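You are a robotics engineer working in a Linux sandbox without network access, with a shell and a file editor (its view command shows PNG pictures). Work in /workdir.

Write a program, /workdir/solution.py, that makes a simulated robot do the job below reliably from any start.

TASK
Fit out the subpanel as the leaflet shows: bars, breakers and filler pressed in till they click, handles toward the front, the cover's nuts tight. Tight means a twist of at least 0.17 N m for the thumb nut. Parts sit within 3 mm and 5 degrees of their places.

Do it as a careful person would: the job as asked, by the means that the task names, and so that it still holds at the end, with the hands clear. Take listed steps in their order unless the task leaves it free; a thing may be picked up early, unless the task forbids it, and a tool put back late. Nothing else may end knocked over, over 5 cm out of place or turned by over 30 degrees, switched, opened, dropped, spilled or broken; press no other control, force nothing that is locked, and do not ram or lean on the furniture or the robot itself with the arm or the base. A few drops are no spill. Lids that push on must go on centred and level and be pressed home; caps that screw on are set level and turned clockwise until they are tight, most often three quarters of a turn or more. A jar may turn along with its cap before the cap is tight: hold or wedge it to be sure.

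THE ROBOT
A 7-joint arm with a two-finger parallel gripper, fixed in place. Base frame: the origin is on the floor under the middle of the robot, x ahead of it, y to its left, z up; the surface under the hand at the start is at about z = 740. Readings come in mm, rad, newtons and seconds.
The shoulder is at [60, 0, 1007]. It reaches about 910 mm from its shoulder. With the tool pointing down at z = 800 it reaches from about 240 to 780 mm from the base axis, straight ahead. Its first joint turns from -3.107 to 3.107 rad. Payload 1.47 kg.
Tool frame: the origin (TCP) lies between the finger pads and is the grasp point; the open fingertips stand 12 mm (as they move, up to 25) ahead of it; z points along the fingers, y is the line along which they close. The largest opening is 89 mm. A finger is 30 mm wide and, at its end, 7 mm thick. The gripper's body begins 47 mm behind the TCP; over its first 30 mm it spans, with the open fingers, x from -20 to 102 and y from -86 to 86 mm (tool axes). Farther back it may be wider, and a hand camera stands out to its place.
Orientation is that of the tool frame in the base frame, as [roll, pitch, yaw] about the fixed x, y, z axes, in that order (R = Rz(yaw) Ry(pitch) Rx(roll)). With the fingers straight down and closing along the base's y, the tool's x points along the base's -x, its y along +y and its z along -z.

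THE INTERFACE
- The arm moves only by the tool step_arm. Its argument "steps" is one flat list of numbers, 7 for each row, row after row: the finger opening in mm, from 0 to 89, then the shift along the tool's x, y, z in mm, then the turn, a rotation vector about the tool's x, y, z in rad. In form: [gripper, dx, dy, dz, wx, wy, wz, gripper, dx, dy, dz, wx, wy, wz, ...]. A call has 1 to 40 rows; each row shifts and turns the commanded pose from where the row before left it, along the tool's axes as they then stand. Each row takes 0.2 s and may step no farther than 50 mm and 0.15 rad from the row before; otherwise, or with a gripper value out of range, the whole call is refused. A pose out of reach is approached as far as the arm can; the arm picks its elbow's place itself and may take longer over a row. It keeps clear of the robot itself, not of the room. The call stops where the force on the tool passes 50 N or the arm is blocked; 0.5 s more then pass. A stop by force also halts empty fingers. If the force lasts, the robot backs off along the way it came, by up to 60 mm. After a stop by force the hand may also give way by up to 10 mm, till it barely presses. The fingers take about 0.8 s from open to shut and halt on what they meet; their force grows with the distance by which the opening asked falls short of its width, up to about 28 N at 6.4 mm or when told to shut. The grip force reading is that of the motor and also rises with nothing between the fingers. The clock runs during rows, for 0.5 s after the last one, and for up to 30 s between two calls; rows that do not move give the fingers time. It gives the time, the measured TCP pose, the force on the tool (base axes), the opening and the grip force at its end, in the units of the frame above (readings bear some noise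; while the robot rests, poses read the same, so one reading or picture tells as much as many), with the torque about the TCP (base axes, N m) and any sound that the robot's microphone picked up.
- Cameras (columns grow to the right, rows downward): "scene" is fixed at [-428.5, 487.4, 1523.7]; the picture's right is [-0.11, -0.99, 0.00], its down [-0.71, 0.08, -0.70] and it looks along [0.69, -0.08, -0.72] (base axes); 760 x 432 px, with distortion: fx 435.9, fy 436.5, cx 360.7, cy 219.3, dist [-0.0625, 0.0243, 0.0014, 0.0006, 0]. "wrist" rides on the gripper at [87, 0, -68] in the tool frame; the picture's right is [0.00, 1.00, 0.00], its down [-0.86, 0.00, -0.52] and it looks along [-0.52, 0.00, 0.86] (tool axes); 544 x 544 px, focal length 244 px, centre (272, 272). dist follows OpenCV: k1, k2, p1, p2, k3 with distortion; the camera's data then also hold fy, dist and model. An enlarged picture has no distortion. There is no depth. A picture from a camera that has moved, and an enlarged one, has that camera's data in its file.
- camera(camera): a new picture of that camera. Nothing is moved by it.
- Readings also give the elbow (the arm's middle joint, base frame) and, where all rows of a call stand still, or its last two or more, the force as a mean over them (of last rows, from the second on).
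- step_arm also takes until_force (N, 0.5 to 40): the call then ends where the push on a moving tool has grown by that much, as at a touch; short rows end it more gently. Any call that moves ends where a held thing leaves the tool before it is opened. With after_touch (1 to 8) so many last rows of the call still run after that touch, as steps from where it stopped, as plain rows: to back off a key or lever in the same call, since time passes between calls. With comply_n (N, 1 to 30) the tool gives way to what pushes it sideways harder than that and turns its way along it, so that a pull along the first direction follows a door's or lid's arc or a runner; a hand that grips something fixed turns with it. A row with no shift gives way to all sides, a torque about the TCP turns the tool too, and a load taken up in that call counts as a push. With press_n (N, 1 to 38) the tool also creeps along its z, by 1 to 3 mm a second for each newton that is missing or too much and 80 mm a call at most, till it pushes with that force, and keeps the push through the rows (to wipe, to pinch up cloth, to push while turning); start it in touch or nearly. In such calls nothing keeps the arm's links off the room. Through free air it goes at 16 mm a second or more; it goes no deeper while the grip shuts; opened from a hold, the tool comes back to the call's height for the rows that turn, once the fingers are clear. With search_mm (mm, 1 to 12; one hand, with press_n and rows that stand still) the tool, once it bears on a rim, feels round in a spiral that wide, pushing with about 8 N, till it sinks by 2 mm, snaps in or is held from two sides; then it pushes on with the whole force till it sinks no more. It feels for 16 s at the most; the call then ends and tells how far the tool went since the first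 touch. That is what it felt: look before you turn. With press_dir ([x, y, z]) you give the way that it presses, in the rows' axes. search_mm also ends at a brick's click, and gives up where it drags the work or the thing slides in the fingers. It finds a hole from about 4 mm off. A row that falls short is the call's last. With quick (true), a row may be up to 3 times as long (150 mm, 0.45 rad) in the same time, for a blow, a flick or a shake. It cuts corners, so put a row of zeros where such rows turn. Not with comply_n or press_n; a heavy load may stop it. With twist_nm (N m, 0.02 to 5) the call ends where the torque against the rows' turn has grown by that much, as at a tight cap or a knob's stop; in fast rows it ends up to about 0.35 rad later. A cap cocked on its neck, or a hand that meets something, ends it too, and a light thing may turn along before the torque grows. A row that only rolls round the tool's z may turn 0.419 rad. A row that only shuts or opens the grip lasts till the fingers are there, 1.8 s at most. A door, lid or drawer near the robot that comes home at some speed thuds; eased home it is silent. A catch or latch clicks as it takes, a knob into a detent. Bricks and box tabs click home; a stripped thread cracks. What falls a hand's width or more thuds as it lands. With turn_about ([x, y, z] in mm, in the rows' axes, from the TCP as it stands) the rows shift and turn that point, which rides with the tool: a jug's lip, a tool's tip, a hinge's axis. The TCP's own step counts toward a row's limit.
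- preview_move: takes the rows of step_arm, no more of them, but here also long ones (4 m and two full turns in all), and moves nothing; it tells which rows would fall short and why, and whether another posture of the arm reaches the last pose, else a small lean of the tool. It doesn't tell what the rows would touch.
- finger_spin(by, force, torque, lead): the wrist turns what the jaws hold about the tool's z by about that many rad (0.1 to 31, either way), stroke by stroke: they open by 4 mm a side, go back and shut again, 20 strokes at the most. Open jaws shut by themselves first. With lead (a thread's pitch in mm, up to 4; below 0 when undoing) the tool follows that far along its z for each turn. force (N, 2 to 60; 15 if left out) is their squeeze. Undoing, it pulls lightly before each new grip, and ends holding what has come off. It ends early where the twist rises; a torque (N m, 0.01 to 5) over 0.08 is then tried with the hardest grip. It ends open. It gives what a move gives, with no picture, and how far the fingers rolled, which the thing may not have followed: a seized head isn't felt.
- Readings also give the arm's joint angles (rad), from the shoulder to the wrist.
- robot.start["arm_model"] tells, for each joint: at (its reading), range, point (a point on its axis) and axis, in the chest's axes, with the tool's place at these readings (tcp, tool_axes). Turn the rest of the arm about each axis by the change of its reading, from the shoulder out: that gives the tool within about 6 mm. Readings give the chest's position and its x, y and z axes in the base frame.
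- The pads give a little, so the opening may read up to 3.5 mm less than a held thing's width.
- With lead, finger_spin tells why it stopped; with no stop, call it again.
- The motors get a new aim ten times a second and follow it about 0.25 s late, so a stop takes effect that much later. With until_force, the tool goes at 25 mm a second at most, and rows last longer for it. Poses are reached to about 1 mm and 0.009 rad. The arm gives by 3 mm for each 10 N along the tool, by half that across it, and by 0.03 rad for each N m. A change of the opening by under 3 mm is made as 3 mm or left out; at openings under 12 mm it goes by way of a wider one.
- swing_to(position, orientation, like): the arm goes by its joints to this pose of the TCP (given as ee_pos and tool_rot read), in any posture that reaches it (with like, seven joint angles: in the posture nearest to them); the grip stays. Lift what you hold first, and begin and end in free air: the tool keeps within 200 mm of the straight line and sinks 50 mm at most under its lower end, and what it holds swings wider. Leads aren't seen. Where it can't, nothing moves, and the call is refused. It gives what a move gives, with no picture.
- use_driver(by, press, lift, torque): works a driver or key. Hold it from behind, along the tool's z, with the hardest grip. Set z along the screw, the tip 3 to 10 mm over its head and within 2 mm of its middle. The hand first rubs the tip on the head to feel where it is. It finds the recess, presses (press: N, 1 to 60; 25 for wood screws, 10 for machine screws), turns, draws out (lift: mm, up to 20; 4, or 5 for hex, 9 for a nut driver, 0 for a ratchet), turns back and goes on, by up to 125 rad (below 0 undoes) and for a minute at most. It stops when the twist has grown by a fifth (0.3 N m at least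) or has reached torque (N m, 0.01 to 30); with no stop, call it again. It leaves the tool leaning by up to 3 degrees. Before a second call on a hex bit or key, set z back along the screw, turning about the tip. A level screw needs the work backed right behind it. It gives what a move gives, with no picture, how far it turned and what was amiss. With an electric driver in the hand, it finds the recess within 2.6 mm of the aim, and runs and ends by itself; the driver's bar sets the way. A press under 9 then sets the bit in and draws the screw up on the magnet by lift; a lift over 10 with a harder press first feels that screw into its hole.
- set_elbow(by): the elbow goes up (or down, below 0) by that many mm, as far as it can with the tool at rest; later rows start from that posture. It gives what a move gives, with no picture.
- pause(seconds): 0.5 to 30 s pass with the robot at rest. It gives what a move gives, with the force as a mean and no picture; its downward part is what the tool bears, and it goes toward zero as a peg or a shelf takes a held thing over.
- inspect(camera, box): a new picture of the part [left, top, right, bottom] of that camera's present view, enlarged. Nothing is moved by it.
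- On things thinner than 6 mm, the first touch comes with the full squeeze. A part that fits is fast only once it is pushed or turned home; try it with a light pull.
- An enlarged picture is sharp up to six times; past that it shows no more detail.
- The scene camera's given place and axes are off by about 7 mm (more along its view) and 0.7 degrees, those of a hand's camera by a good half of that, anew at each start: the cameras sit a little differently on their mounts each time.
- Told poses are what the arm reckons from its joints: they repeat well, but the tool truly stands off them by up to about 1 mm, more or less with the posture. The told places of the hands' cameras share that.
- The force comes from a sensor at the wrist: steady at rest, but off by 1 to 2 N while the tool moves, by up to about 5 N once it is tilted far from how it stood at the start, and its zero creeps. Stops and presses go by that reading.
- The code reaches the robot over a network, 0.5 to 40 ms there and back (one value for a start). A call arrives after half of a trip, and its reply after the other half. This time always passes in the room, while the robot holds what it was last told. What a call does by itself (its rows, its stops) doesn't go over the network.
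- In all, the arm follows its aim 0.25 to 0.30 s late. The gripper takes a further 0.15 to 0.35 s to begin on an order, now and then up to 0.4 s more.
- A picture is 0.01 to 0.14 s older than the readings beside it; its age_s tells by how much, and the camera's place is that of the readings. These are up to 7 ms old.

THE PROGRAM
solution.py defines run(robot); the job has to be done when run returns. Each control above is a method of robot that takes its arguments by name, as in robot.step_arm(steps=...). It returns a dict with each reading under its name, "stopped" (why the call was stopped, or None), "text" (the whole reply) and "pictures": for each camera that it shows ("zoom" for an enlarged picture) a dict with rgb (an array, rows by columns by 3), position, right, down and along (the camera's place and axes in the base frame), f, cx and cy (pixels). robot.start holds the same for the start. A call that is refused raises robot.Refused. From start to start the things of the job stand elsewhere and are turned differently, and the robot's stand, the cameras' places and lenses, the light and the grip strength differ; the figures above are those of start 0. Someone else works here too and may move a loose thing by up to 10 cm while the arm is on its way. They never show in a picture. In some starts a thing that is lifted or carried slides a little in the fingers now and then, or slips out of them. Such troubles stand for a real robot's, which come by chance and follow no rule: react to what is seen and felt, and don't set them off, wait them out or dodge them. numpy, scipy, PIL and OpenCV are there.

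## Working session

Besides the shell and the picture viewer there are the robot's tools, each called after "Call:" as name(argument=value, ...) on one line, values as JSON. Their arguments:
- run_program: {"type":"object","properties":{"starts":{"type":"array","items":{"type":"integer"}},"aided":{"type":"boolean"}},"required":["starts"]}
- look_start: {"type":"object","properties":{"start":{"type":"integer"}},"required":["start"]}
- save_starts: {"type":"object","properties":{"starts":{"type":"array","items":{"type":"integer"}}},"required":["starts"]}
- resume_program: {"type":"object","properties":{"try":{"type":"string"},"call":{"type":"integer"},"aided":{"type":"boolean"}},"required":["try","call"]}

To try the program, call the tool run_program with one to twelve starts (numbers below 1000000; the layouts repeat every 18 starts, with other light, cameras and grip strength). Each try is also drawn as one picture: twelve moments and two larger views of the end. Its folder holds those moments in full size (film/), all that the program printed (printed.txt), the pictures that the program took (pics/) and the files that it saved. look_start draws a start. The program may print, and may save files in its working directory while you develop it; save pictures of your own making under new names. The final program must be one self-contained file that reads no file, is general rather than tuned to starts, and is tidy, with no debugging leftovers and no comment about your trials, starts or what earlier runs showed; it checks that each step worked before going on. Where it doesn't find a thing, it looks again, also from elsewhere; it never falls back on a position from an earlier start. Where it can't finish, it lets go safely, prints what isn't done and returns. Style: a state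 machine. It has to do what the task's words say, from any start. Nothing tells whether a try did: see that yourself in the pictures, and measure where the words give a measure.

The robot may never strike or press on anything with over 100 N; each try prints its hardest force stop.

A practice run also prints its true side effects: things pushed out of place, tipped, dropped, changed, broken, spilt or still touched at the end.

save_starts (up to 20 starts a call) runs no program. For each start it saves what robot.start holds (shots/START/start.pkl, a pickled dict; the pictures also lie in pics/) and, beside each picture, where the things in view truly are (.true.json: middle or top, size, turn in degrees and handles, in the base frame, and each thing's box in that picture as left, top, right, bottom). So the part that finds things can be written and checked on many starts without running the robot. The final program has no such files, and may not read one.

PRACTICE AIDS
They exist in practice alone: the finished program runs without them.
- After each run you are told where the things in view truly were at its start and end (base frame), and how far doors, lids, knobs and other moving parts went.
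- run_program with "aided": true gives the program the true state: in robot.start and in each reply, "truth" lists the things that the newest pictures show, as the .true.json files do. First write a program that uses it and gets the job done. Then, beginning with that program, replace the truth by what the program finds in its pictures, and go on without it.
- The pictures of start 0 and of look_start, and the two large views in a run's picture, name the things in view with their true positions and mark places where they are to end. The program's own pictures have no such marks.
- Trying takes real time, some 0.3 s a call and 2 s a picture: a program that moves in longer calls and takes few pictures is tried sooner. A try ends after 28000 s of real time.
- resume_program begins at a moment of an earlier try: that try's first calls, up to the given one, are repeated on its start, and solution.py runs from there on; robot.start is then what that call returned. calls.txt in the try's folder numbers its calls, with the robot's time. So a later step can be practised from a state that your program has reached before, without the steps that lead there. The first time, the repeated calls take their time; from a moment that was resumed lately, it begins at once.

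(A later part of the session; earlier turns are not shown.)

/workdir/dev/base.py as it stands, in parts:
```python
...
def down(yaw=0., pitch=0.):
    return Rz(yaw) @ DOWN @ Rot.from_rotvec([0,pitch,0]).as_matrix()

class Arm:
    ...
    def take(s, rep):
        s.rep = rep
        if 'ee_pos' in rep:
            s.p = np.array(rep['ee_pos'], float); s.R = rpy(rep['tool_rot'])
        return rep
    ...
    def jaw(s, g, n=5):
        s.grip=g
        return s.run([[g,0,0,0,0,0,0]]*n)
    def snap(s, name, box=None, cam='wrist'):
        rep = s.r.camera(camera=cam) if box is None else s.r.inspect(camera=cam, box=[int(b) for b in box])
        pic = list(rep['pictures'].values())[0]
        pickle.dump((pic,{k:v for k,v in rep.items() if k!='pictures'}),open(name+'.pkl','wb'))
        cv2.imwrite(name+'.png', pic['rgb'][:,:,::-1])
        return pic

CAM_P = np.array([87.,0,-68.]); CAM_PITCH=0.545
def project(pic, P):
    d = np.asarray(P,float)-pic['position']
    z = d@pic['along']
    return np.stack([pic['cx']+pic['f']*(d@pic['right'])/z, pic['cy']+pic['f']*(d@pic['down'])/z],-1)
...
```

View /tmp/m.png

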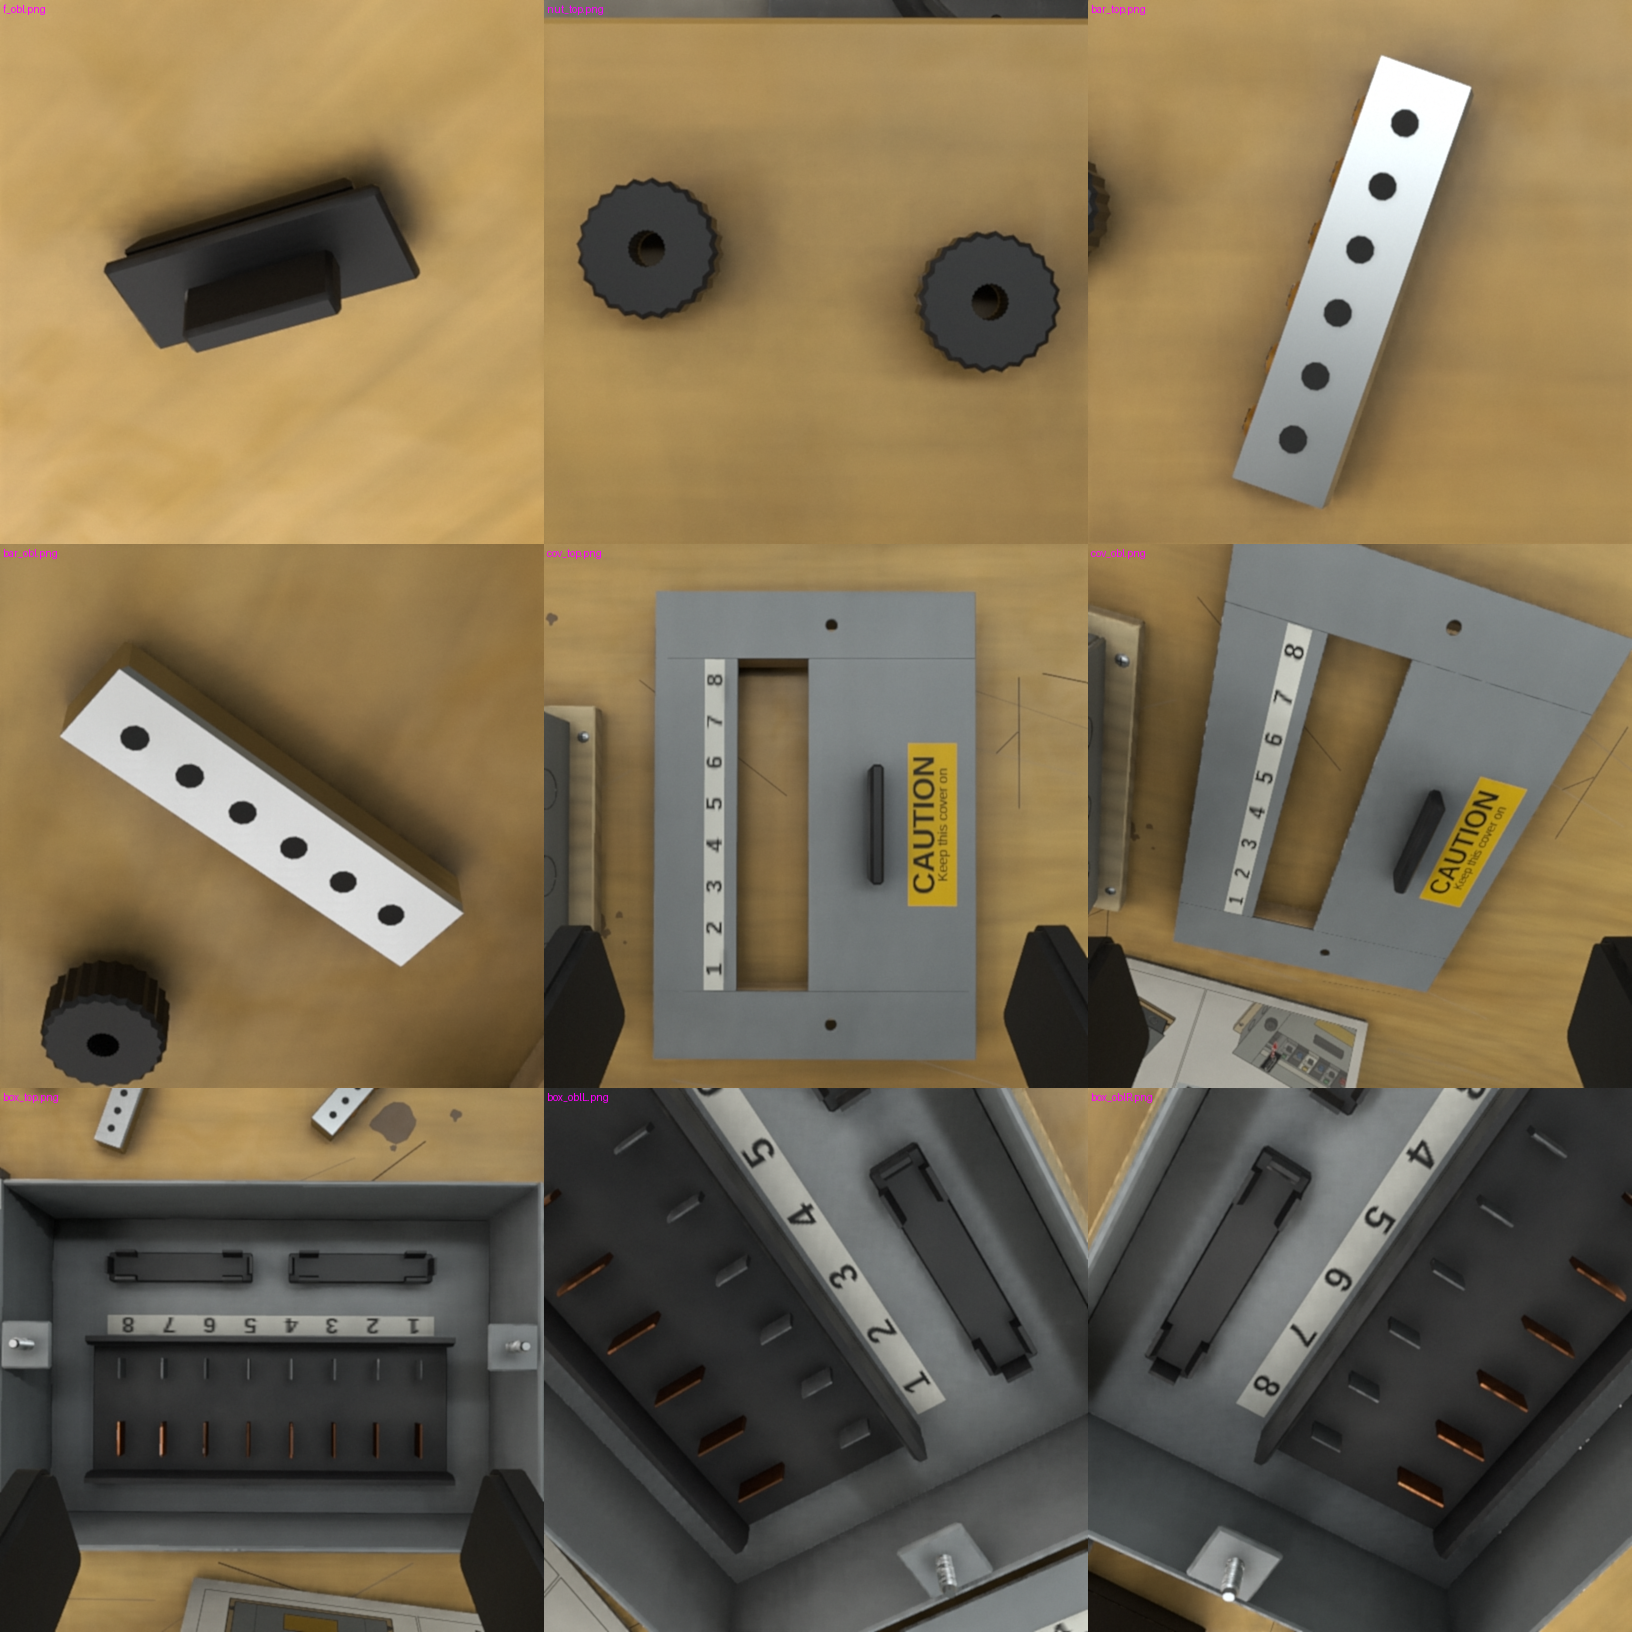

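```bash
cd /workdir && cat > dev/kin.py <<'EOF'
class Kin:
    def __init__(s, start):
        m = start['arm_model']
        s.at = np.array(m['at']); s.lim = np.array(m['range'])
        C = np.array(start['chest axes']).T; c = np.array(start['chest position'])
        s.pt = np.array(m['point'])@C.T + c
        s.ax = np.array(m['axis'])@C.T; s.ax /= np.linalg.norm(s.ax,axis=1)[:,None]
        s.tcp = C@np.array(m['tcp'])+c
        s.Rt = Rot.from_matrix(C@np.array(m['tool_axes']).T).as_matrix()
    def fk(s,q):
        R=np.eye(3); t=np.zeros(3); P=[]; A=[]
        for i in range(7):
            P.append(R@s.pt[i]+t); A.append(R@s.ax[i])
            Ri=cv2.Rodrigues(s.ax[i]*(q[i]-s.at[i]))[0]
            t=R@(s.pt[i]-Ri@s.pt[i])+t; R=R@Ri
        return R@s.tcp+t, R@s.Rt, np.array(P), np.array(A)
    def ik(s,p,R,q0=None):
        az=np.arctan2(p[1],p[0]-60)
        q=np.array([az,0.2,0,1.3,0,1.2,0.]) if q0 is None else np.array(q0,float)
        if q0 is None:
            Rq=s.fk(q)[1]; x=Rq.T@R[:,0]; q[6]=np.arctan2(x[1],x[0])
        free=[0,1,3,4,5,6]
        for it in range(60):
            pp,RR,P,A=s.fk(q)
            e=np.r_[(p-pp)/300,cv2.Rodrigues(R@RR.T)[0].ravel()]
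            if np.abs(e).max()<1e-3: break
            J=np.vstack([np.cross(A,pp-P).T/300,A.T])[:,free]
            d=J.T@np.linalg.solve(J@J.T+1e-3*np.eye(6),e)
            q[free]+=d*min(1,0.5/np.abs(d).max())
        else: return None
        q[6]=(q[6]+np.pi)%(2*np.pi)-np.pi
        return q
def swing(a,K,p,R):
    q=K.ik(np.asarray(p,float),R)
    if q is None: print('no ik',p); return False
    try:
        rep=a.take(a.r.swing_to(position=[float(v) for v in p],orientation=[float(v) for v in Rot.from_matrix(R).as_euler('xyz')],like=[float(v) for v in q]))
    except a.r.Refused as e:
        print('refused',e); return False
    print('swing',np.round(a.p-p,1),np.round(q,2),np.round(rep['joint angles'],2),rep['time_s'],rep['stopped'])
    return True
def sview(a,K, name, target, dist, yaw=0., lean=0., size=120.):
    R = down(yaw, CAM_PITCH-lean)
    along = R@np.array([-np.sin(CAM_PITCH),0,np.cos(CAM_PITCH)])
    p = np.asarray(target,float)-dist*along-R@CAM_P
    if swing(a,K,p,R):
        h = min(272,max(46,244.4*size/2/dist))
        return a.snap(name,[272-h,272-h,272+h,272+h])
EOF
cat > dev/e1.py <<'EOF'
def run(robot):
    a = Arm(robot); K=Kin(robot.start)
    sc=robot.start['pictures']['scene']
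    c=[470,0,770]
    for i,(yaw,lean,d) in enumerate([(np.pi,0,300),(np.pi,0.45,300),(1.57,0,300),(-1.57,0,300),(1.57,0.5,300),(-1.57,0.5,300),(0.6,0.5,300),(-0.6,0.5,300),(2.3,0.5,300),(-2.3,0.5,300)]):
        sview(a,K,f'B{i}',c,d,yaw,lean,340)
        if i in (0,2,3,6,7):
            for j,(x,y) in enumerate([(-1,-1),(1,-1),(-1,1),(1,1)]):
                a.snap(f'B{i}_{j}',[272+x*60-66,272+y*60-66,272+x*60+66,272+y*60+66])
    # gripper seen from the scene camera
    p=np.array([330,260,1180.])
    z=np.array(sc['down']); x=np.array(sc['along']); y=np.cross(z,x)
    v=p-sc['position']; v/=np.linalg.norm(v)
    z=np.array([0,0,-1.])+0.0; 
    for nm,sg in (('f',1),('s',0)):
        zz=z-v*(z@v); zz/=np.linalg.norm(zz)
        xx=v if sg else np.cross(zz,v)
        R=np.c_[xx,np.cross(zz,xx),zz]
        swing(a,K,p,R)
        for g in ((88,42,10) if sg else (42,)):
            a.jaw(g,8)
            u=project(sc,a.p-a.R[:,2]*70)
            a.snap(f'G{nm}{g}',[u[0]-140,u[1]-100,u[0]+140,u[1]+100],'scene')
    swing(a,K,[470,-100,1000],down(np.pi))
    for g in (88,74,42,25,10,0):
        print(a.jaw(g,8)['finger_gap'])
        a.snap(f'W{g}')
EOF
cat dev/base.py dev/kin.py dev/e1.py > solution.py
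```

```text
(no output)
```

Call:
run_program(starts=[1])

```text
start 1: the program ran to its end; ended at 79 s after 63 calls; force stops 0; side effects: none; picture: runs/006_start1/film.png
truly, at the start (base frame, mm): panel cover middle [450.0, 295.0, 769.0], turned -180.0 degrees; terminal bar middle [297.0, 58.0, 745.0], turned 139.0 degrees; terminal bar middle [301.0, -91.0, 745.0], turned -19.0 degrees; double breaker middle [578.0, -372.0, 774.0], turned -68.0 degrees; arc fault breaker middle [392.0, -185.0, 774.0], turned -93.0 degrees; single breaker middle [462.0, -240.0, 774.0], turned -93.0 degrees; ground fault breaker middle [308.0, -377.0, 752.0], turned -45.0 degrees; single breaker middle [448.0, -318.0, 774.0], turned -90.0 degrees; arc fault breaker middle [581.0, -220.0, 752.0], turned -121.0 degrees; filler plate middle [474.0, -452.0, 750.0], turned -29.0 degrees; thumb nut middle [279.0, -208.0, 747.0], turned -79.0 degrees; thumb nut middle [288.0, -149.0, 747.0], turned -155.0 degrees
truly, at the end (base frame, mm): panel cover middle [450.0, 295.0, 769.0], turned -180.0 degrees; terminal bar middle [297.0, 58.0, 745.0], turned 139.0 degrees; terminal bar middle [301.0, -91.0, 745.0], turned -19.0 degrees; double breaker middle [578.0, -372.0, 774.0], turned -68.0 degrees; arc fault breaker middle [392.0, -185.0, 774.0], turned -93.0 degrees; single breaker middle [462.0, -240.0, 774.0], turned -93.0 degrees; ground fault breaker middle [308.0, -377.0, 752.0], turned -45.0 degrees; single breaker middle [448.0, -318.0, 774.0], turned -90.0 degrees; arc fault breaker middle [581.0, -220.0, 752.0], turned -121.0 degrees; filler plate middle [474.0, -452.0, 750.0], turned -29.0 degrees; thumb nut middle [279.0, -208.0, 747.0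], turned -79.0 degrees; thumb nut middle [288.0, -149.0, 747.0], turned -155.0 degrees; subpanel leaflet middle [737.0, 148.0, 873.0], turned -97.0 degrees
swing [-0.2  0.4  0.6] [-0.   -0.71  0.    2.86 -0.    0.44  0.  ] [ 0.   -0.71  0.    2.87 -0.    0.44  0.01] 3.7 None
swing [ 0.2  0.2 -0.5] [-0.   -0.09  0.    2.18 -0.    0.96  0.  ] [ 0.   -0.09  0.    2.18 -0.    0.96  0.  ] 5.3 None
swing [ 0.5 -0.1  0.3] [ 0.36 -0.06  0.    2.15 -0.53  1.3   2.14] [ 0.3  -0.06  0.07  2.15 -0.52  1.3   2.14] 8.5 None
swing [0.3 0.2 0.4] [-0.36 -0.06  0.    2.15  0.53  1.3  -2.14] [-0.19 -0.06 -0.17  2.15  0.52  1.3  -2.13] 14.2 None
swing [ 0.   0.2 -0. ] [-0.12 -0.18  0.    2.25 -0.05  1.06  1.47] [-0.18 -0.18  0.06  2.25 -0.04  1.06  1.46] 19.1 None
swing [ 0.  -0.1  0.1] [ 0.12 -0.18  0.    2.25  0.05  1.06 -1.47] [ 0.19 -0.18 -0.06  2.25  0.04  1.07 -1.47] 23.2 None
swing [ 0.3 -0.1 -0. ] [-0.08 -0.33  0.    2.38 -0.03  1.12  2.48] [-0.09 -0.33  0.02  2.38 -0.02  1.12  2.47] 28.3 None
swing [-0.1  0.  -0. ] [ 0.08 -0.33  0.    2.38  0.03  1.12 -2.48] [ 0.13 -0.33 -0.05  2.38  0.01  1.12 -2.47] 34.8 None
swing [ 0.1 -0.1  0.2] [-0.09 -0.07  0.    2.15 -0.04  1.03  0.77] [-0.15 -0.07  0.06  2.14 -0.03  1.04  0.77] 39.3 None
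swing [0.  0.1 0.6] [ 0.09 -0.07  0.    2.15  0.04  1.03 -0.77] [-0.   -0.07  0.09  2.14  0.04  1.04 -0.78] 41.8 None
swing [-0.1  0.2  0.4] [ 0.29 -0.23  0.    1.82  0.73  1.83  1.25] [ 0.26 -0.23  0.03  1.82  0.73  1.84  1.25] 44.9 None
swing [-0.6 -0.1  0.5] [ 0.29 -0.23  0.    1.82  0.73  1.83  2.82] [ 0.27 -0.23  0.02  1.83  0.73  1.84  2.82] 55.5 None
swing [ 0.  -0.1 -0.2] [-0.24 -0.18  0.    2.14 -0.    1.18 -0.24] [-0.18 -0.18 -0.05  2.14 -0.01  1.18 -0.23] 62.5 None
88.3
73.6
42.3
25.5
8.7
0.0
```

```bash
cd /workdir/runs/006_start1; python3 - <<'EOF'
from PIL import Image
im=Image.new('RGB',(1600,1300))
for j,n in enumerate(['Gf88','Gf42','Gf10','Gs42']):
    i=Image.open(n+'.png'); print(i.size)
    w,h=i.size
    i=i.crop((w//2-200,0,w//2+200,h)); im.paste(i,(j*400,0))
for j,n in enumerate(['W88','W42','W0']):
    im.paste(Image.open(n+'.png'),(j*530,550))
im.crop((0,0,1600,1094)).save('/tmp/m.png')
EOF
```

```text
(760, 434)
(760, 434)
(760, 434)
(760, 434)
```

View /tmp/m.png

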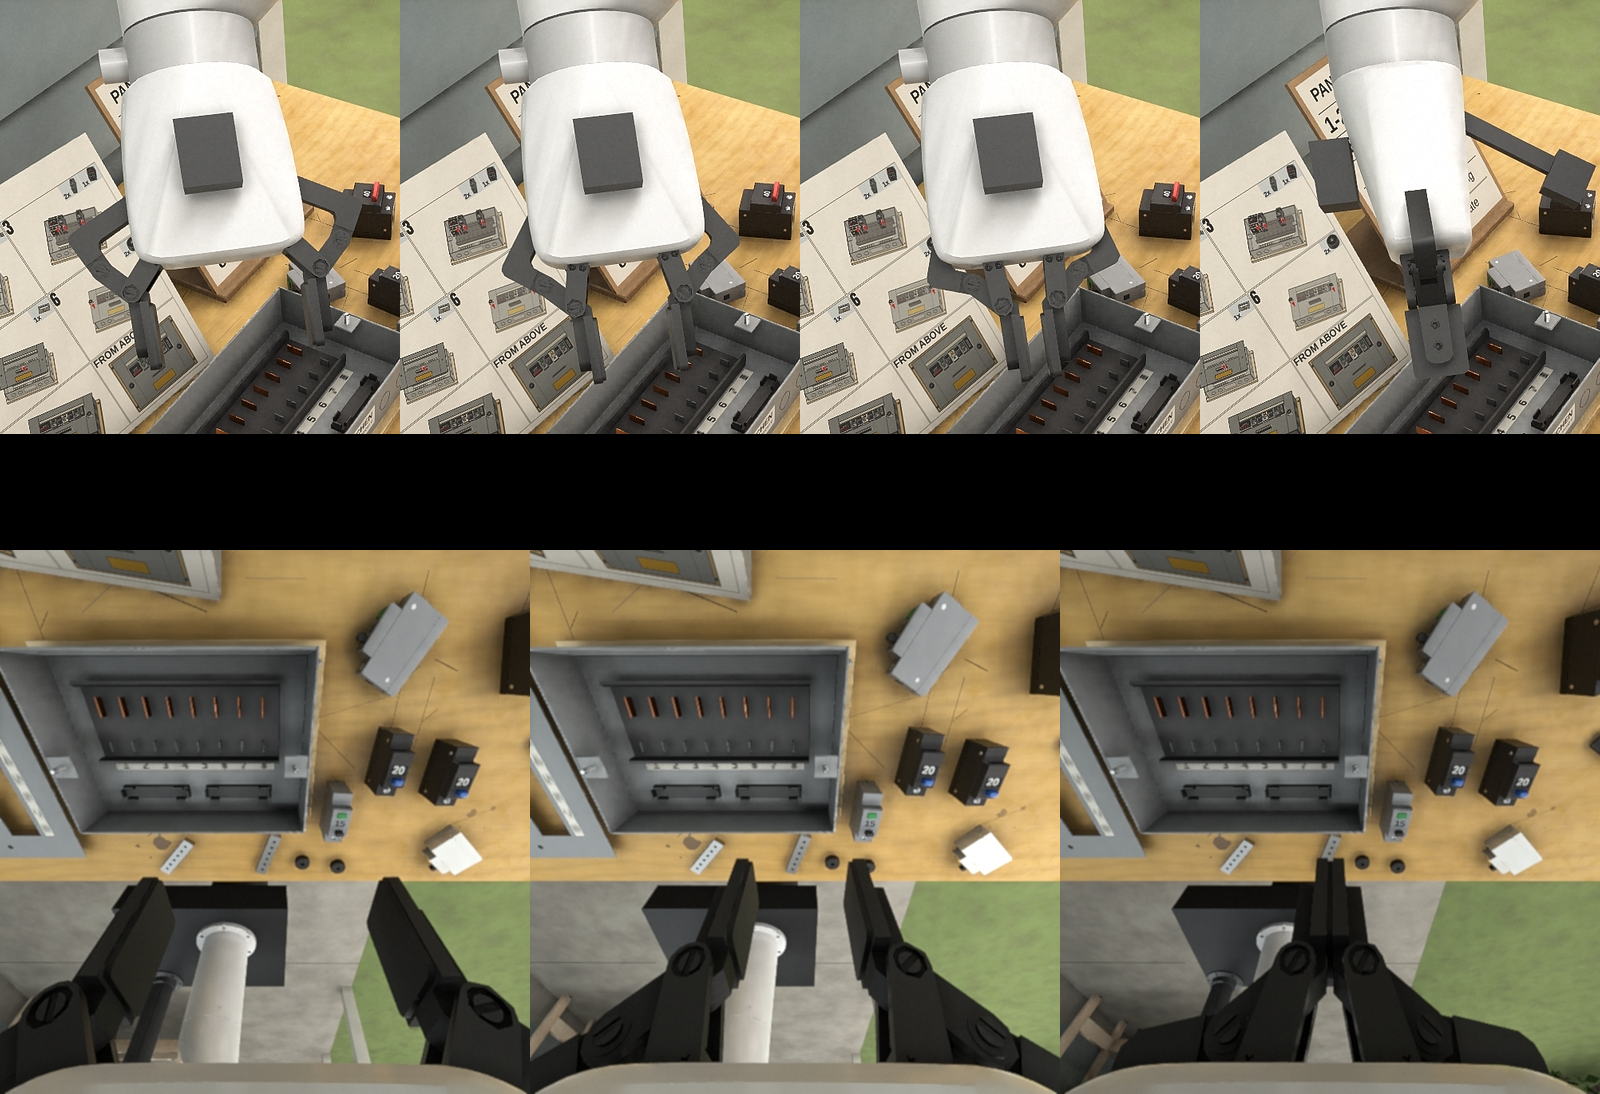

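```bash
cd /workdir && cat > dev/ba.py <<'EOF'
import sys,glob,pickle,numpy as np,cv2
from scipy.spatial.transform import Rotation as Rot
from scipy.optimize import least_squares
def load(f):
    pic,rep=pickle.load(open(f,'rb'))
    Rc=Rot.from_matrix(np.c_[pic['right'],pic['down'],pic['along']]).as_matrix()
    return dict(rgb=pic['rgb'],R=Rc,p=np.array(pic['position'],float),f=pic['f'],c=np.array([pic['cx'],pic['cy']]),rep=rep,name=f.split('/')[-1][:-4])
def corr(v,h,e=np.zeros(6)):
    R=v['R']@Rot.from_rotvec(h[3:6]).as_matrix(); p=v['p']+v['R']@h[:3]
    return Rot.from_rotvec(e[3:]).as_matrix()@R,p+e[:3]
def proj(v,R,p,X,k=1.):
    d=(X-p)@R
    return v['c']+k*v['f']*d[:,:2]/d[:,2:]
def ray(v,R,u,k=1.):
    d=np.c_[(u-v['c'])/(k*v['f']),np.ones(len(u))]@R.T
    return d/np.linalg.norm(d,axis=1)[:,None]
def tri(p1,d1,p2,d2):
    b=p2-p1; c=(d1*d2).sum(1); s=1-c*c+1e-12
    t1=((d1*b).sum(1)-c*(d2*b).sum(1))/s; t2=(c*(d1*b).sum(1)-(d2*b).sum(1))/s
    A=p1+d1*t1[:,None]; B=p2+d2*t2[:,None]
    return (A+B)/2,A-B
if __name__=='__main__':
    V=[load(f) for f in sorted(glob.glob('runs/006_start1/B*.pkl'))]
    sift=cv2.SIFT_create(contrastThreshold=0.02,enable_precise_upscale=True)
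    for v in V:
        k,d=sift.detectAndCompute(cv2.cvtColor(v['rgb'],cv2.COLOR_RGB2GRAY),None)
        v['k']=np.array([x.pt for x in k])+0.5; v['d']=d; v['g']=int(v['name'][1])
    M=[]
    for i,a in enumerate(V):
        for j,b in enumerate(V[:i]):
            if a['g']==b['g']: continue
            m=[x for x,y in cv2.BFMatcher().knnMatch(a['d'],b['d'],k=2) if x.distance<0.75*y.distance]
            if not m: continue
            ua=a['k'][[x.queryIdx for x in m]]; ub=b['k'][[x.trainIdx for x in m]]
            M.append((i,j,ua,ub))
    def res(x,M,out=False):
        r=[];XX=[]
        for i,j,ua,ub in M:
            a,b=V[i],V[j]
            Ra,pa=corr(a,x,x[7+6*a['g']:13+6*a['g']]); Rb,pb=corr(b,x,x[7+6*b['g']:13+6*b['g']])
            da,db=ray(a,Ra,ua,1+x[6]),ray(b,Rb,ub,1+x[6])
            n=np.cross(da,db); n/=np.linalg.norm(n,axis=1)[:,None]
            r.append(n@(pb-pa))
            if out: XX.append(tri(pa,da,pb,db)[0])
        if out: return r,XX
        e=x[7:].reshape(-1,6)
        return np.r_[np.concatenate(r)/0.15,(e/[.3,.3,.3,.001,.001,.001]).ravel(),x[:6]/[3,3,3,.01,.01,.01],x[6]/0.0001]
    x=np.zeros(67)
    for th in (12,4,1,0.5):
        r,X=res(x,M,True)
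        M2=[(i,j,ua[k],ub[k]) for (i,j,ua,ub),rr,XX in zip(M,r,X) for k in [(abs(rr)<th)&(XX[:,2]>715)&(XX[:,2]<850)] if k.any()]
        s=least_squares(res,x,args=(M2,),loss='soft_l1',f_scale=max(1,th),x_scale=np.r_[[1,1,1,.003,.003,.003,.001],[1,1,1,.003,.003,.003]*10],max_nfev=15); x=s.x
        print(th,sum(len(m[2]) for m in M2),np.round(x[:7],4),np.median(abs(s.fun))*.15)
    print(np.round(x[7:].reshape(-1,6)*[1,1,1,1e3,1e3,1e3],2))
    r,X=res(x,M2,True); X=np.vstack(X)
    h,e=np.histogram(X[:,2],np.arange(730,840,0.5)); print([(float(a),int(b)) for a,b in zip(e,h) if b>12])
    np.save('dev/ba1.npy',x)
EOF
time python3 dev/ba.py
```

```text
12 4759 [ 1.51200e-01  3.69659e+01  2.24493e+02 -1.00000e-03  3.10000e-03
 -3.00000e-04  1.73000e-02] 0.042205212411684755
4 10078 [ 1.62500e-01  3.22324e+01  2.38370e+02  9.70000e-03  1.33000e-02
 -1.20000e-03  6.00000e-04] 0.03222371733605332
1 22308 [ 1.777000e-01  8.483900e+00  2.831798e+02  2.930000e-02  6.430000e-02
 -1.310000e-02 -9.000000e-04] 0.03911858188520331
0.5 22308 [ 1.759000e-01  7.194600e+00  2.856175e+02  3.940000e-02  8.960000e-02
 -1.320000e-02 -6.000000e-04] 0.03875780985652171
[[ 7.030e+00  3.900e-01  1.060e+00 -9.300e-01 -6.000e-01  1.200e-01]
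 [-2.100e-01 -3.000e-02  4.800e-01 -1.000e-02  3.000e-02  0.000e+00]
 [-2.400e-01 -6.340e+00  1.530e+00 -2.000e-02  2.612e+01 -1.600e-01]
 [ 1.500e-01  6.770e+00  1.610e+00 -1.100e-01  3.200e-01  1.200e-01]
 [ 1.200e-01  2.700e-01 -9.000e-02  0.000e+00 -2.200e-01 -9.000e-02]
 [ 2.000e-01 -4.400e-01 -2.900e-01  4.000e-02  8.000e-02 -3.000e-02]
 [-1.400e-01 -6.000e-02 -3.900e-01  1.000e-02 -1.000e-02 -5.000e-02]
 [ 2.800e-01 -4.400e-01 -1.600e-01  5.000e-01  2.200e-01  1.600e-01]
 [-3.500e-01  1.120e+00 -1.400e-01 -8.000e-02  4.000e-02  3.000e-02]
 [-1.400e-01 -1.500e-01 -6.900e-01 -0.000e+00  7.000e-02 -2.000e-02]]
[(783.5, 34), (784.0, 554), (784.5, 1132), (785.0, 17810), (785.5, 2338), (786.0, 340), (786.5, 39), (787.0, 13)]
real	1m28.720s
user	1m37.079s
sys	0m0.639s
```

```bash
cd /workdir && python3 - <<'EOF'
s=open('dev/ba.py').read()
s=s[:s.index("if __name__")]+'''if __name__=='__main__':
    V=[load(f) for f in sorted(glob.glob('runs/006_start1/B*.pkl'))]
    for v in V: v['g']=int(v['name'][1])
    for f in ['runs/006_start1/W88.pkl']+[f'runs/005_start1/{n}.pkl' for n in 'box_topL box_topR box_oblL box_oblR cov_top cov_obl box_obl'.split()]+['runs/003_start1/boxz.pkl','runs/003_start1/leaf.pkl']:
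        v=load(f); v['g']=V[-1]['g']+1; V.append(v)
    G=V[-1]['g']+1
    sift=cv2.SIFT_create(contrastThreshold=0.02,enable_precise_upscale=True)
    for v in V:
        k,d=sift.detectAndCompute(cv2.cvtColor(v['rgb'],cv2.COLOR_RGB2GRAY),None)
        k2=[i for i,x in enumerate(k) if x.size<14]
        v['k']=np.array([k[i].pt for i in k2])+0.5; v['d']=d[k2]
        v['ray']=np.c_[(v['k']-v['c'])/v['f'],np.ones(len(k2))]
    A=[];B=[];GA=[];GB=[]
    RG=np.zeros((G,3,3));PG=np.zeros((G,3))
    for v in V: RG[v['g']]=v['R'];PG[v['g']]=v['p']
    for i,a in enumerate(V):
        for j,b in enumerate(V[:i]):
            if a['g']==b['g'] or np.linalg.norm(a['p']-b['p'])<60: continue
            for x,y in cv2.BFMatcher().knnMatch(a['d'],b['d'],k=2):
                if x.distance<0.72*y.distance:
                    A.append(a['ray'][x.queryIdx]);B.append(b['ray'][x.trainIdx]);GA.append(a['g']);GB.append(b['g'])
    A,B,GA,GB=map(np.array,(A,B,GA,GB))
    def res(x,k,out=False):
        e=x[7:].reshape(-1,6)
        R=Rot.from_rotvec(e[:,3:]).as_matrix()@RG@Rot.from_rotvec(x[3:6]).as_matrix(); P=PG+RG@x[:3]+e[:,:3]
        sc=np.array([1,1,1+x[6]])
        da=np.einsum('nij,nj->ni',R[GA[k]],A[k]*sc); db=np.einsum('nij,nj->ni',R[GB[k]],B[k]*sc)
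        da/=np.linalg.norm(da,axis=1)[:,None]; db/=np.linalg.norm(db,axis=1)[:,None]
        b=P[GB[k]]-P[GA[k]]
        r=(np.cross(da,db)*b).sum(1)/np.sqrt((np.cross(da,b)**2).sum(1)+(np.cross(db,b)**2).sum(1))*300
        if out: return r,tri2(P[GA[k]],da,P[GB[k]],db)
        return np.r_[r/0.2,(e/[.3,.3,.3,.001,.001,.001]).ravel(),x[:6]/[3,3,3,.01,.01,.01],x[6]/0.003]
    def tri2(p1,d1,p2,d2): return tri(p1,d1,p2,d2)[0]
    x=np.zeros(7+6*G); al=np.arange(len(A))
    for th in (8,3,1,0.4):
        r,X=res(x,al,True)
        k=al[(abs(r)<th)&(X[:,2]>715)&(X[:,2]<1000)]
        s=least_squares(res,x,args=(k,),loss='soft_l1',f_scale=max(1,th),x_scale=np.r_[[1,1,1,.003,.003,.003,.001],[1,1,1,.003,.003,.003]*G],max_nfev=12); x=s.x
        print(th,len(k),np.round(x[:7],4),np.median(abs(s.fun))*.2)
    np.set_printoptions(suppress=True)
    print(np.round(x[7:].reshape(-1,6)*[1,1,1,1e3,1e3,1e3],2))
    r,X=res(x,k,True)
    h,e=np.histogram(X[:,2],np.arange(730,840,0.5)); print([(float(a),int(b)) for a,b in zip(e,h) if b>25])
    np.save('dev/ba1.npy',x)
'''
open('dev/ba.py','w').write(s)
EOF
time python3 dev/ba.py
```

```text
8 8034 [-1.16400e-01 -1.21010e+00 -2.39444e+01 -6.10000e-03 -4.50000e-03
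 -9.40000e-03  1.22100e-01] 0.17174059655486396
3 7456 [ 1.0806e+00 -2.0179e+00 -8.2454e+00 -4.1000e-03 -4.8000e-03  4.0000e-04
  4.3600e-02] 0.10680445760783369
1 6883 [ 1.3413 -2.3296 -2.1567 -0.0043 -0.0057  0.0024  0.0215] 0.07814329603251957
0.4 6344 [ 1.1504e+00 -2.3320e+00 -4.5100e-02 -3.5000e-03 -5.2000e-03  2.0000e-03
  1.4800e-02] 0.06657416147024883
[[-0.64  0.15  0.08 -0.09 -3.33 -0.18]
 [-0.27 -0.21  0.28 -0.16  0.02 -0.47]
 [-0.36 -0.09  1.24 -3.68 -1.3  -0.31]
 [ 0.12  0.1   0.7   3.5   0.74  0.71]
 [-0.78  0.31 -0.25  0.05  0.36  0.59]
 [ 0.05 -0.08 -0.3   0.08  0.81  0.03]
 [-0.66  0.17 -0.13 -0.68  0.74  0.39]
 [-0.23 -0.08 -0.06  2.02  0.3  -0.7 ]
 [ 0.45  0.31 -0.04 -2.38  3.42  0.95]
 [ 2.4  -2.47  1.04  8.55  6.88 -0.71]
 [ 0.55  5.01  0.14 -9.09  2.29  0.36]
 [-1.5   0.09 -0.25 -0.12 -6.07  0.26]
 [-0.04 -0.07 -0.1  -0.08  0.08  0.85]
 [ 2.81 -0.78 -0.77  4.49  7.45  0.83]
 [-0.09 -0.09 -0.83 -1.13 -4.33 -0.56]
 [ 0.41  0.05  0.65 -0.72 -0.62  0.3 ]
 [ 0.16 -0.02  0.06  0.23 -2.82 -0.29]
 [-0.   -0.02 -0.22  0.42 -1.87 -0.31]
 [ 0.47  0.02 -0.01  0.17  2.34  0.59]
 [-0.04 -0.09  0.06 -0.72  0.1  -2.53]]
[(739.5, 29), (740.0, 34), (740.5, 33), (741.0, 30), (753.5, 33), (754.0, 31), (754.5, 102), (755.0, 571), (755.5, 2610), (756.0, 1062), (756.5, 243), (757.0, 66), (757.5, 31), (758.0, 32), (758.5, 28), (760.5, 34), (761.0, 46), (761.5, 36), (772.0, 28), (787.5, 29)]
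real	0m18.098s
user	0m28.049s
sys	0m0.437s
```

```bash
cd /workdir && python3 - <<'EOF'
s=open('dev/ba.py').read()
a=s.index("    for th in (8,3,1,0.4)"); b=s.index("    np.set_printoptions")
s=s[:a]+'''    np.set_printoptions(suppress=True)
    st=np.r_[[1,1,1,.003,.003,.003,.001],[1,1,1,.003,.003,.003]*G]*1e-3
    for th in (6,4,3,2,1.5,1,1,0.7,.7,0.5,.5,.5,.5):
        r,X=res(x,al,True)
        k=al[(abs(r)<th*2)&(X[:,2]>715)&(X[:,2]<1000)]
        cell=np.floor(X[k]/20).astype(int); _,inv,cnt=np.unique(cell,axis=0,return_inverse=True,return_counts=True)
        r0=res(x,k); J=np.stack([(res(x+np.eye(len(x))[i]*st[i],k)-r0)/st[i] for i in range(len(x))],1)
        w=np.ones(len(r0)); w[:len(k)]=np.minimum(1,30/cnt[inv.ravel()])/(1+(r0[:len(k)]*.2/(th/3))**2)**2*min(1,.5/th)**2
        x=x-np.linalg.solve(J.T@(J*w[:,None]),J.T@(w*r0))
        print(th,len(k),np.round(x[:7],4),np.median(abs(r0[:len(k)]))*.2)
'''+s[b:]
open('dev/ba.py','w').write(s)
EOF
time python3 dev/ba.py
```

```text
6 8612 [ 0.1808  0.0075  2.1393  0.0043 -0.0012 -0.0009  0.0027] 0.9473020278917398
4 8034 [ 0.2354 -0.4013  3.4501  0.0042 -0.0016 -0.0012  0.0021] 0.3457057497511968
3 7777 [ 0.3238 -0.812   4.1142  0.0032 -0.0019 -0.0014  0.0013] 0.1873947846677552
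2 7485 [ 0.4617 -1.1189  4.493   0.0024 -0.0024 -0.0015  0.0007] 0.13521576474655533
1.5 7323 [ 0.6103 -1.3087  4.7233  0.0018 -0.0028 -0.0015  0.0003] 0.11141780600094674
1 7128 [ 0.6919 -1.3624  4.862   0.0016 -0.0031 -0.0014  0.    ] 0.0980326701873298
1 7127 [ 0.7452 -1.3906  4.9639  0.0015 -0.0032 -0.0014 -0.0001] 0.09234935144713355
0.7 6973 [ 0.7813 -1.4036  5.0375  0.0015 -0.0034 -0.0013 -0.0001] 0.0857816717838946
0.7 6975 [ 0.8137 -1.4163  5.1202  0.0014 -0.0035 -0.0013 -0.0002] 0.08310686198664825
0.5 6859 [ 0.8408 -1.4137  5.1922  0.0014 -0.0035 -0.0012 -0.0002] 0.07979581931956031
0.5 6856 [ 0.8619 -1.4102  5.2855  0.0014 -0.0036 -0.0012 -0.0003] 0.07797703039479703
0.5 6856 [ 0.8781 -1.4074  5.3667  0.0014 -0.0036 -0.0011 -0.0004] 0.07691172544953309
0.5 6854 [ 0.8914 -1.4047  5.4382  0.0014 -0.0037 -0.0011 -0.0004] 0.07561826859776684
[[-0.05  0.15 -0.09  0.65  0.25  0.03]
 [-0.05 -0.09  0.11 -0.2   0.36 -0.4 ]
 [ 0.2  -0.21  0.47 -1.23 -0.1  -0.32]
 [-0.08  0.27  0.32  0.95  0.91  0.55]
 [-0.35  0.19 -0.11  0.19  0.83  0.34]
 [-0.23 -0.06 -0.1  -0.09  0.19 -0.5 ]
 [-0.27  0.07 -0.21 -0.52  1.26 -0.13]
 [-0.23  0.   -0.37  0.61  0.27  0.  ]
 [-0.14 -0.12 -0.1  -0.2   0.7   0.74]
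 [-0.02  0.1   0.16 -0.11  0.05  0.03]
 [-0.09 -0.08 -0.03 -0.35  0.26 -0.07]
 [ 0.04 -0.04  0.03 -0.18 -0.22  0.66]
 [ 0.28 -0.08 -0.08 -0.15 -0.59  0.06]
 [ 0.26 -0.13  0.15 -0.12 -0.9  -0.66]
 [ 0.43 -0.06 -0.08 -0.   -1.14  0.29]
 [ 0.11  0.03  0.15  0.03 -0.41  0.66]
 [ 0.08  0.1  -0.03  0.36 -0.57  0.08]
 [ 0.14 -0.03 -0.02 -0.09 -0.59 -0.34]
 [ 0.07  0.03 -0.01  0.09  0.1   0.79]
 [-0.09 -0.05 -0.17  0.14  0.88 -0.69]]
[(738.5, 30), (739.0, 37), (739.5, 50), (753.0, 41), (753.5, 199), (754.0, 694), (754.5, 2580), (755.0, 936), (755.5, 276), (756.0, 94), (756.5, 41), (757.0, 46), (757.5, 45), (759.0, 36), (759.5, 67), (760.0, 29), (761.5, 33), (762.0, 29), (762.5, 27), (763.5, 27), (785.0, 28), (785.5, 29), (786.0, 28), (787.0, 28)]
real	0m6.286s
user	0m9.493s
sys	0m0.278s
```

```bash
cd /workdir && cat > dev/meas.py <<'EOF'
import sys; sys.path.insert(0,'/workdir/dev')
from ba import *
x=np.load('/workdir/dev/ba1.npy'); x[2]-=0.5
V=[load(f) for f in sorted(glob.glob('/workdir/runs/006_start1/B*.pkl'))]
for v in V: v['g']=int(v['name'][1])
for f in ['runs/006_start1/W88.pkl']+[f'runs/005_start1/{n}.pkl' for n in 'box_topL box_topR box_oblL box_oblR cov_top cov_obl box_obl'.split()]+['runs/003_start1/boxz.pkl','runs/003_start1/leaf.pkl']:
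    v=load('/workdir/'+f); v['g']=V[-1]['g']+1; V.append(v)
for v in V: v['R'],v['p']=corr(v,x,x[7+6*v['g']:13+6*v['g']])
for n in 'gf_top gf_obl s_top s_obl af_top af_obl d_top d_obl afl_top f_top f_obl nut_top bar_top bar_obl'.split():
    v=load(f'/workdir/runs/005_start1/{n}.pkl'); v['R'],v['p']=corr(v,x); V.append(v)
N={v['name']:v for v in V}
def frame(x,y,deg,z=0): 
    T=np.eye(4); T[:3,:3]=Rot.from_euler('z',deg,degrees=True).as_matrix(); T[:3,3]=[x,y,z]; return T
def samp(v,X):
    u=proj(v,v['R'],v['p'],X.reshape(-1,3)).reshape(*X.shape[:2],2).astype(np.float32)-0.5
    return cv2.remap(v['rgb'],u[...,0],u[...,1],cv2.INTER_CUBIC)
def ortho(v,T,z,ur,vr,s,gam=0.7,grid=10,axes=(0,1,2)):
    us=np.arange(ur[0],ur[1],1/s)+.5/s; vs=np.arange(vr[1],vr[0],-1/s)-.5/s
    U,W=np.meshgrid(us,vs); X=np.zeros(U.shape+(3,)); X[...,axes[0]]=U; X[...,axes[1]]=W; X[...,axes[2]]=z
    X=X@T[:3,:3].T+T[:3,3]
    im=samp(v,X); im=(255*(im/255.)**gam).astype(np.uint8)
    for a in np.arange(np.ceil(ur[0]/grid)*grid,ur[1],grid):
        for b in np.arange(np.ceil(vr[0]/grid)*grid,vr[1],grid):
            cv2.drawMarker(im,(int((a-ur[0])*s),int((vr[1]-b)*s)),(255,0,255),cv2.MARKER_CROSS,3)
        cv2.putText(im,'%g'%a,(int((a-ur[0])*s)-8,10),0,.33,(0,255,255))
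    for b in np.arange(np.ceil(vr[0]/grid)*grid,vr[1],grid): cv2.putText(im,'%g'%b,(0,int((vr[1]-b)*s)+3),0,.33,(0,255,255))
    return im
def tomo(views,T,ax,rng,ar,br,s,grid=5):
    """edges along axis ax over rng; section over the other two axes"""
    o=[i for i in range(3) if i!=ax]
    A,B=np.meshgrid(np.arange(ar[0],ar[1],1/s)+.5/s,np.arange(br[1],br[0],-1/s)-.5/s)
    tot=0
    for v in views:
        acc=0;n=0
        for t in np.linspace(*rng,9):
            X=np.zeros(A.shape+(3,)); X[...,ax]=t; X[...,o[0]]=A; X[...,o[1]]=B
            im=samp(v,X@T[:3,:3].T+T[:3,3]).astype(np.float32).mean(2)
            ok=cv2.erode((im>0).astype(np.uint8),np.ones((9,9))); im=cv2.GaussianBlur(np.log(im+10),(0,0),1)
            acc=acc+np.stack([cv2.Sobel(im,-1,1,0),cv2.Sobel(im,-1,0,1)])*ok; n=n+ok
        g=np.hypot(*(acc/np.maximum(n,4))); tot=tot+np.minimum(g/0.25,1)
    im=np.repeat((255*tot/tot.max()).astype(np.uint8)[...,None],3,2).copy()
    for a in np.arange(np.ceil(ar[0]/grid)*grid,ar[1],grid):
        for b in np.arange(np.ceil(br[0]/grid)*grid,br[1],grid):
            cv2.drawMarker(im,(int((a-ar[0])*s),int((br[1]-b)*s)),(255,0,255),cv2.MARKER_CROSS,2)
        if a%10==0: cv2.putText(im,'%g'%a,(int((a-ar[0])*s)-8,10),0,.33,(0,255,255))
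    for b in np.arange(np.ceil(br[0]/grid)*grid,br[1],grid): cv2.putText(im,'%g'%b,(0,int((br[1]-b)*s)+3),0,.33,(0,255,255))
    return im
def save(*ims,f='/tmp/m.png',v=True):
    if v:
        w=max(i.shape[1] for i in ims); im=np.vstack([np.pad(i,((0,4),(0,w-i.shape[1]),(0,0))) for i in ims])
    else:
        h=max(i.shape[0] for i in ims); im=np.hstack([np.pad(i,((0,h-i.shape[0]),(0,4),(0,0))) for i in ims])
    if f: cv2.imwrite(f,im[:,:,::-1])
    return im
EOF
python3 - <<'EOF'
import sys; sys.path.insert(0,'/workdir/dev')
from meas import *
T=frame(480,0,-90,740)
vs=[v for v in V if v['name'][0]=='B' and len(v['name'])==2]+[N['box_obl'],N['boxz']]
save(ortho(N['B0'],T,15,(-165,165),(-120,120),4),tomo(vs,T,0,(-80,80),(-125,115),(-5,90),5.5))
EOF
```

```text
(no output)
```

View /tmp/m.png

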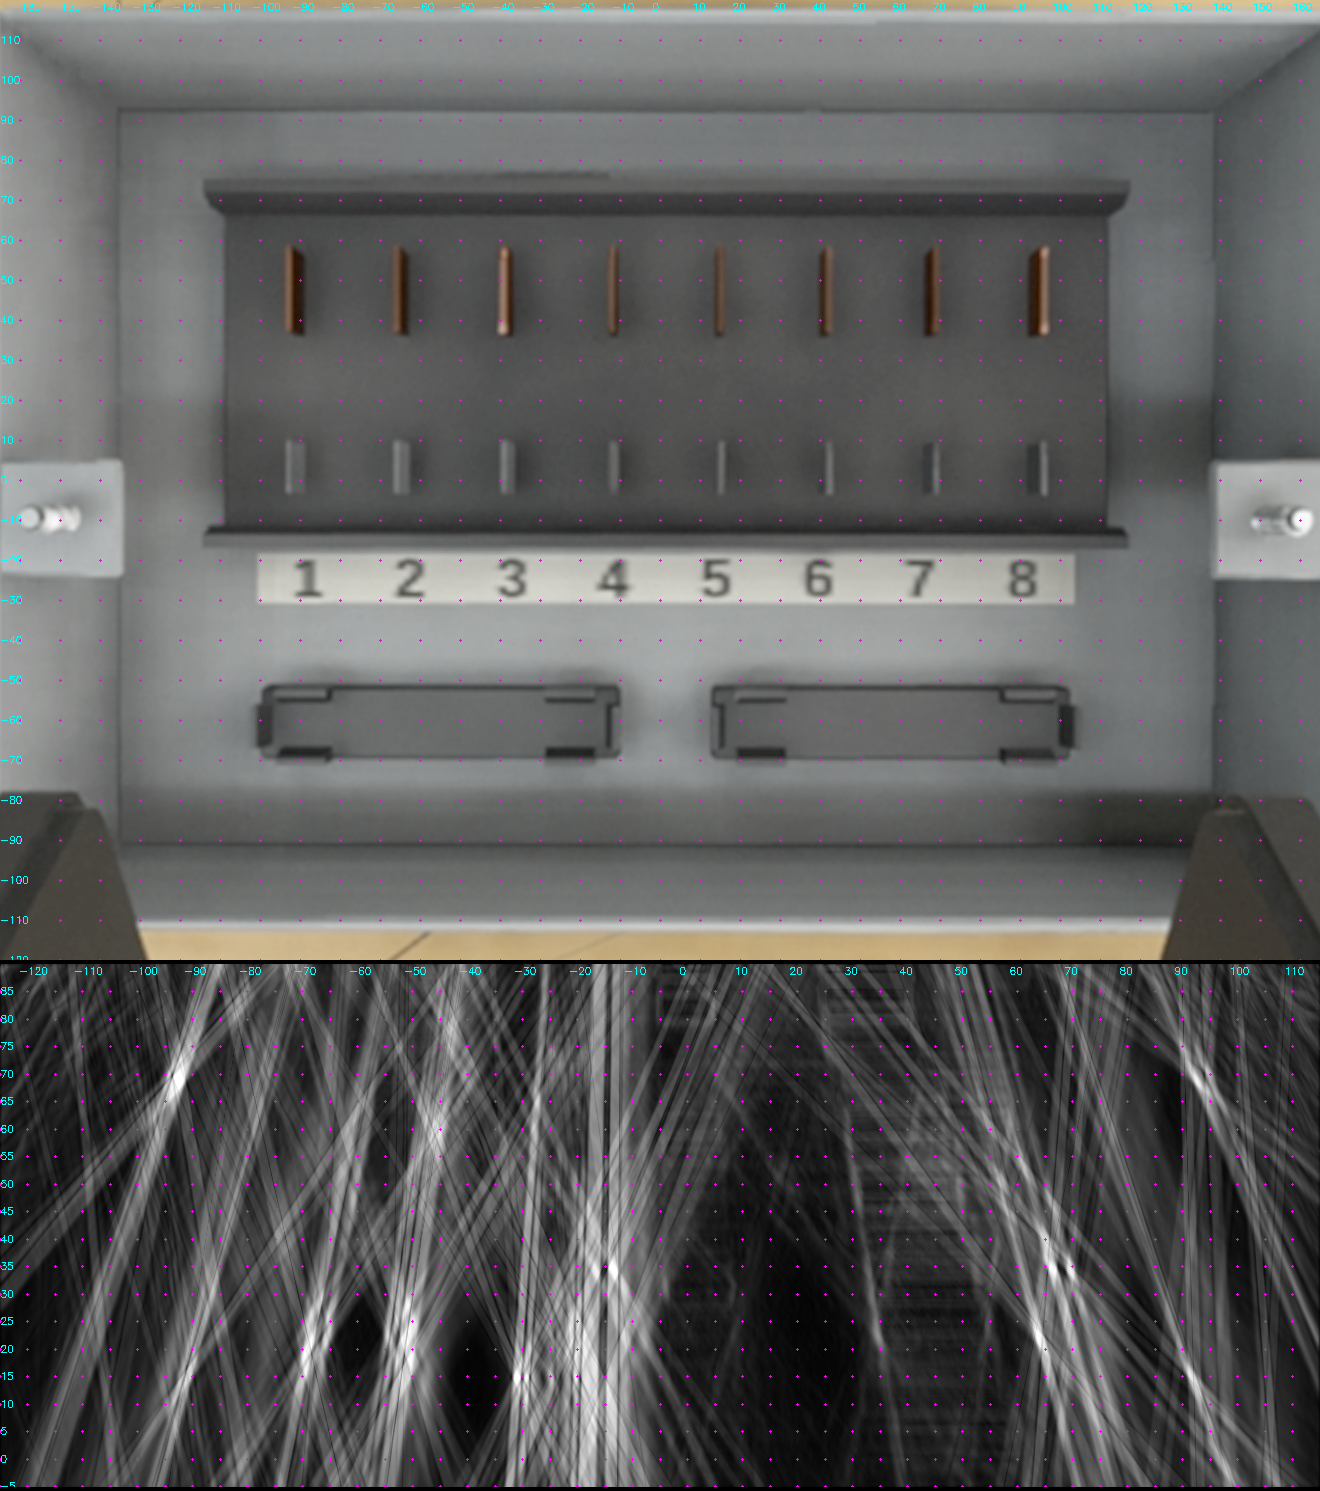

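```bash
cd /workdir && python3 - <<'EOF'
import sys; sys.path.insert(0,'/workdir/dev')
from meas import *
T=frame(480.5,-1.5,-90,740)
vs=[v for v in V if v['name'][0]=='B' and len(v['name'])>2]+[N[k] for k in 'box_topL box_topR box_oblL box_oblR'.split()]
r1=save(tomo(vs,T,0,(-80,80),(-36,0),(10,42),10),tomo(vs,T,0,(-80,80),(55,80),(10,42),10),tomo(vs,T,1,(40,50),(-115,-55),(10,42),10),tomo(vs,T,0,(-94,-85),(-75,-45),(10,42),10),f=None,v=False)
r2=save(tomo(vs,T,1,(-64,-57),(-112,-78),(10,42),10),tomo(vs,T,1,(-64,-57),(-25,25),(10,42),10),tomo(vs,T,1,(-1,6),(-115,-55),(10,42),10),f=None,v=False)
r3=save(*[ortho(N[k],T,-9.5,(-145,-105),(60,100),9,axes=(0,2,1),grid=5) for k in ('box_oblL','box_obl')],*[ortho(N[k],T,-124,(-30,10),(60,100),9,axes=(1,2,0),grid=5) for k in ('B4','B5')],f=None,v=False)
r4=save(*[ortho(N[k],T,69,(-145,-105),(-30,10),9,grid=5) for k in ('box_topL','B4')],*[ortho(N[k],T,69,(105,145),(-30,10),9,grid=5) for k in ('box_topR','B5')],f=None,v=False)
save(r1,r2,r3,r4)
EOF
```

```text
(no output)
```

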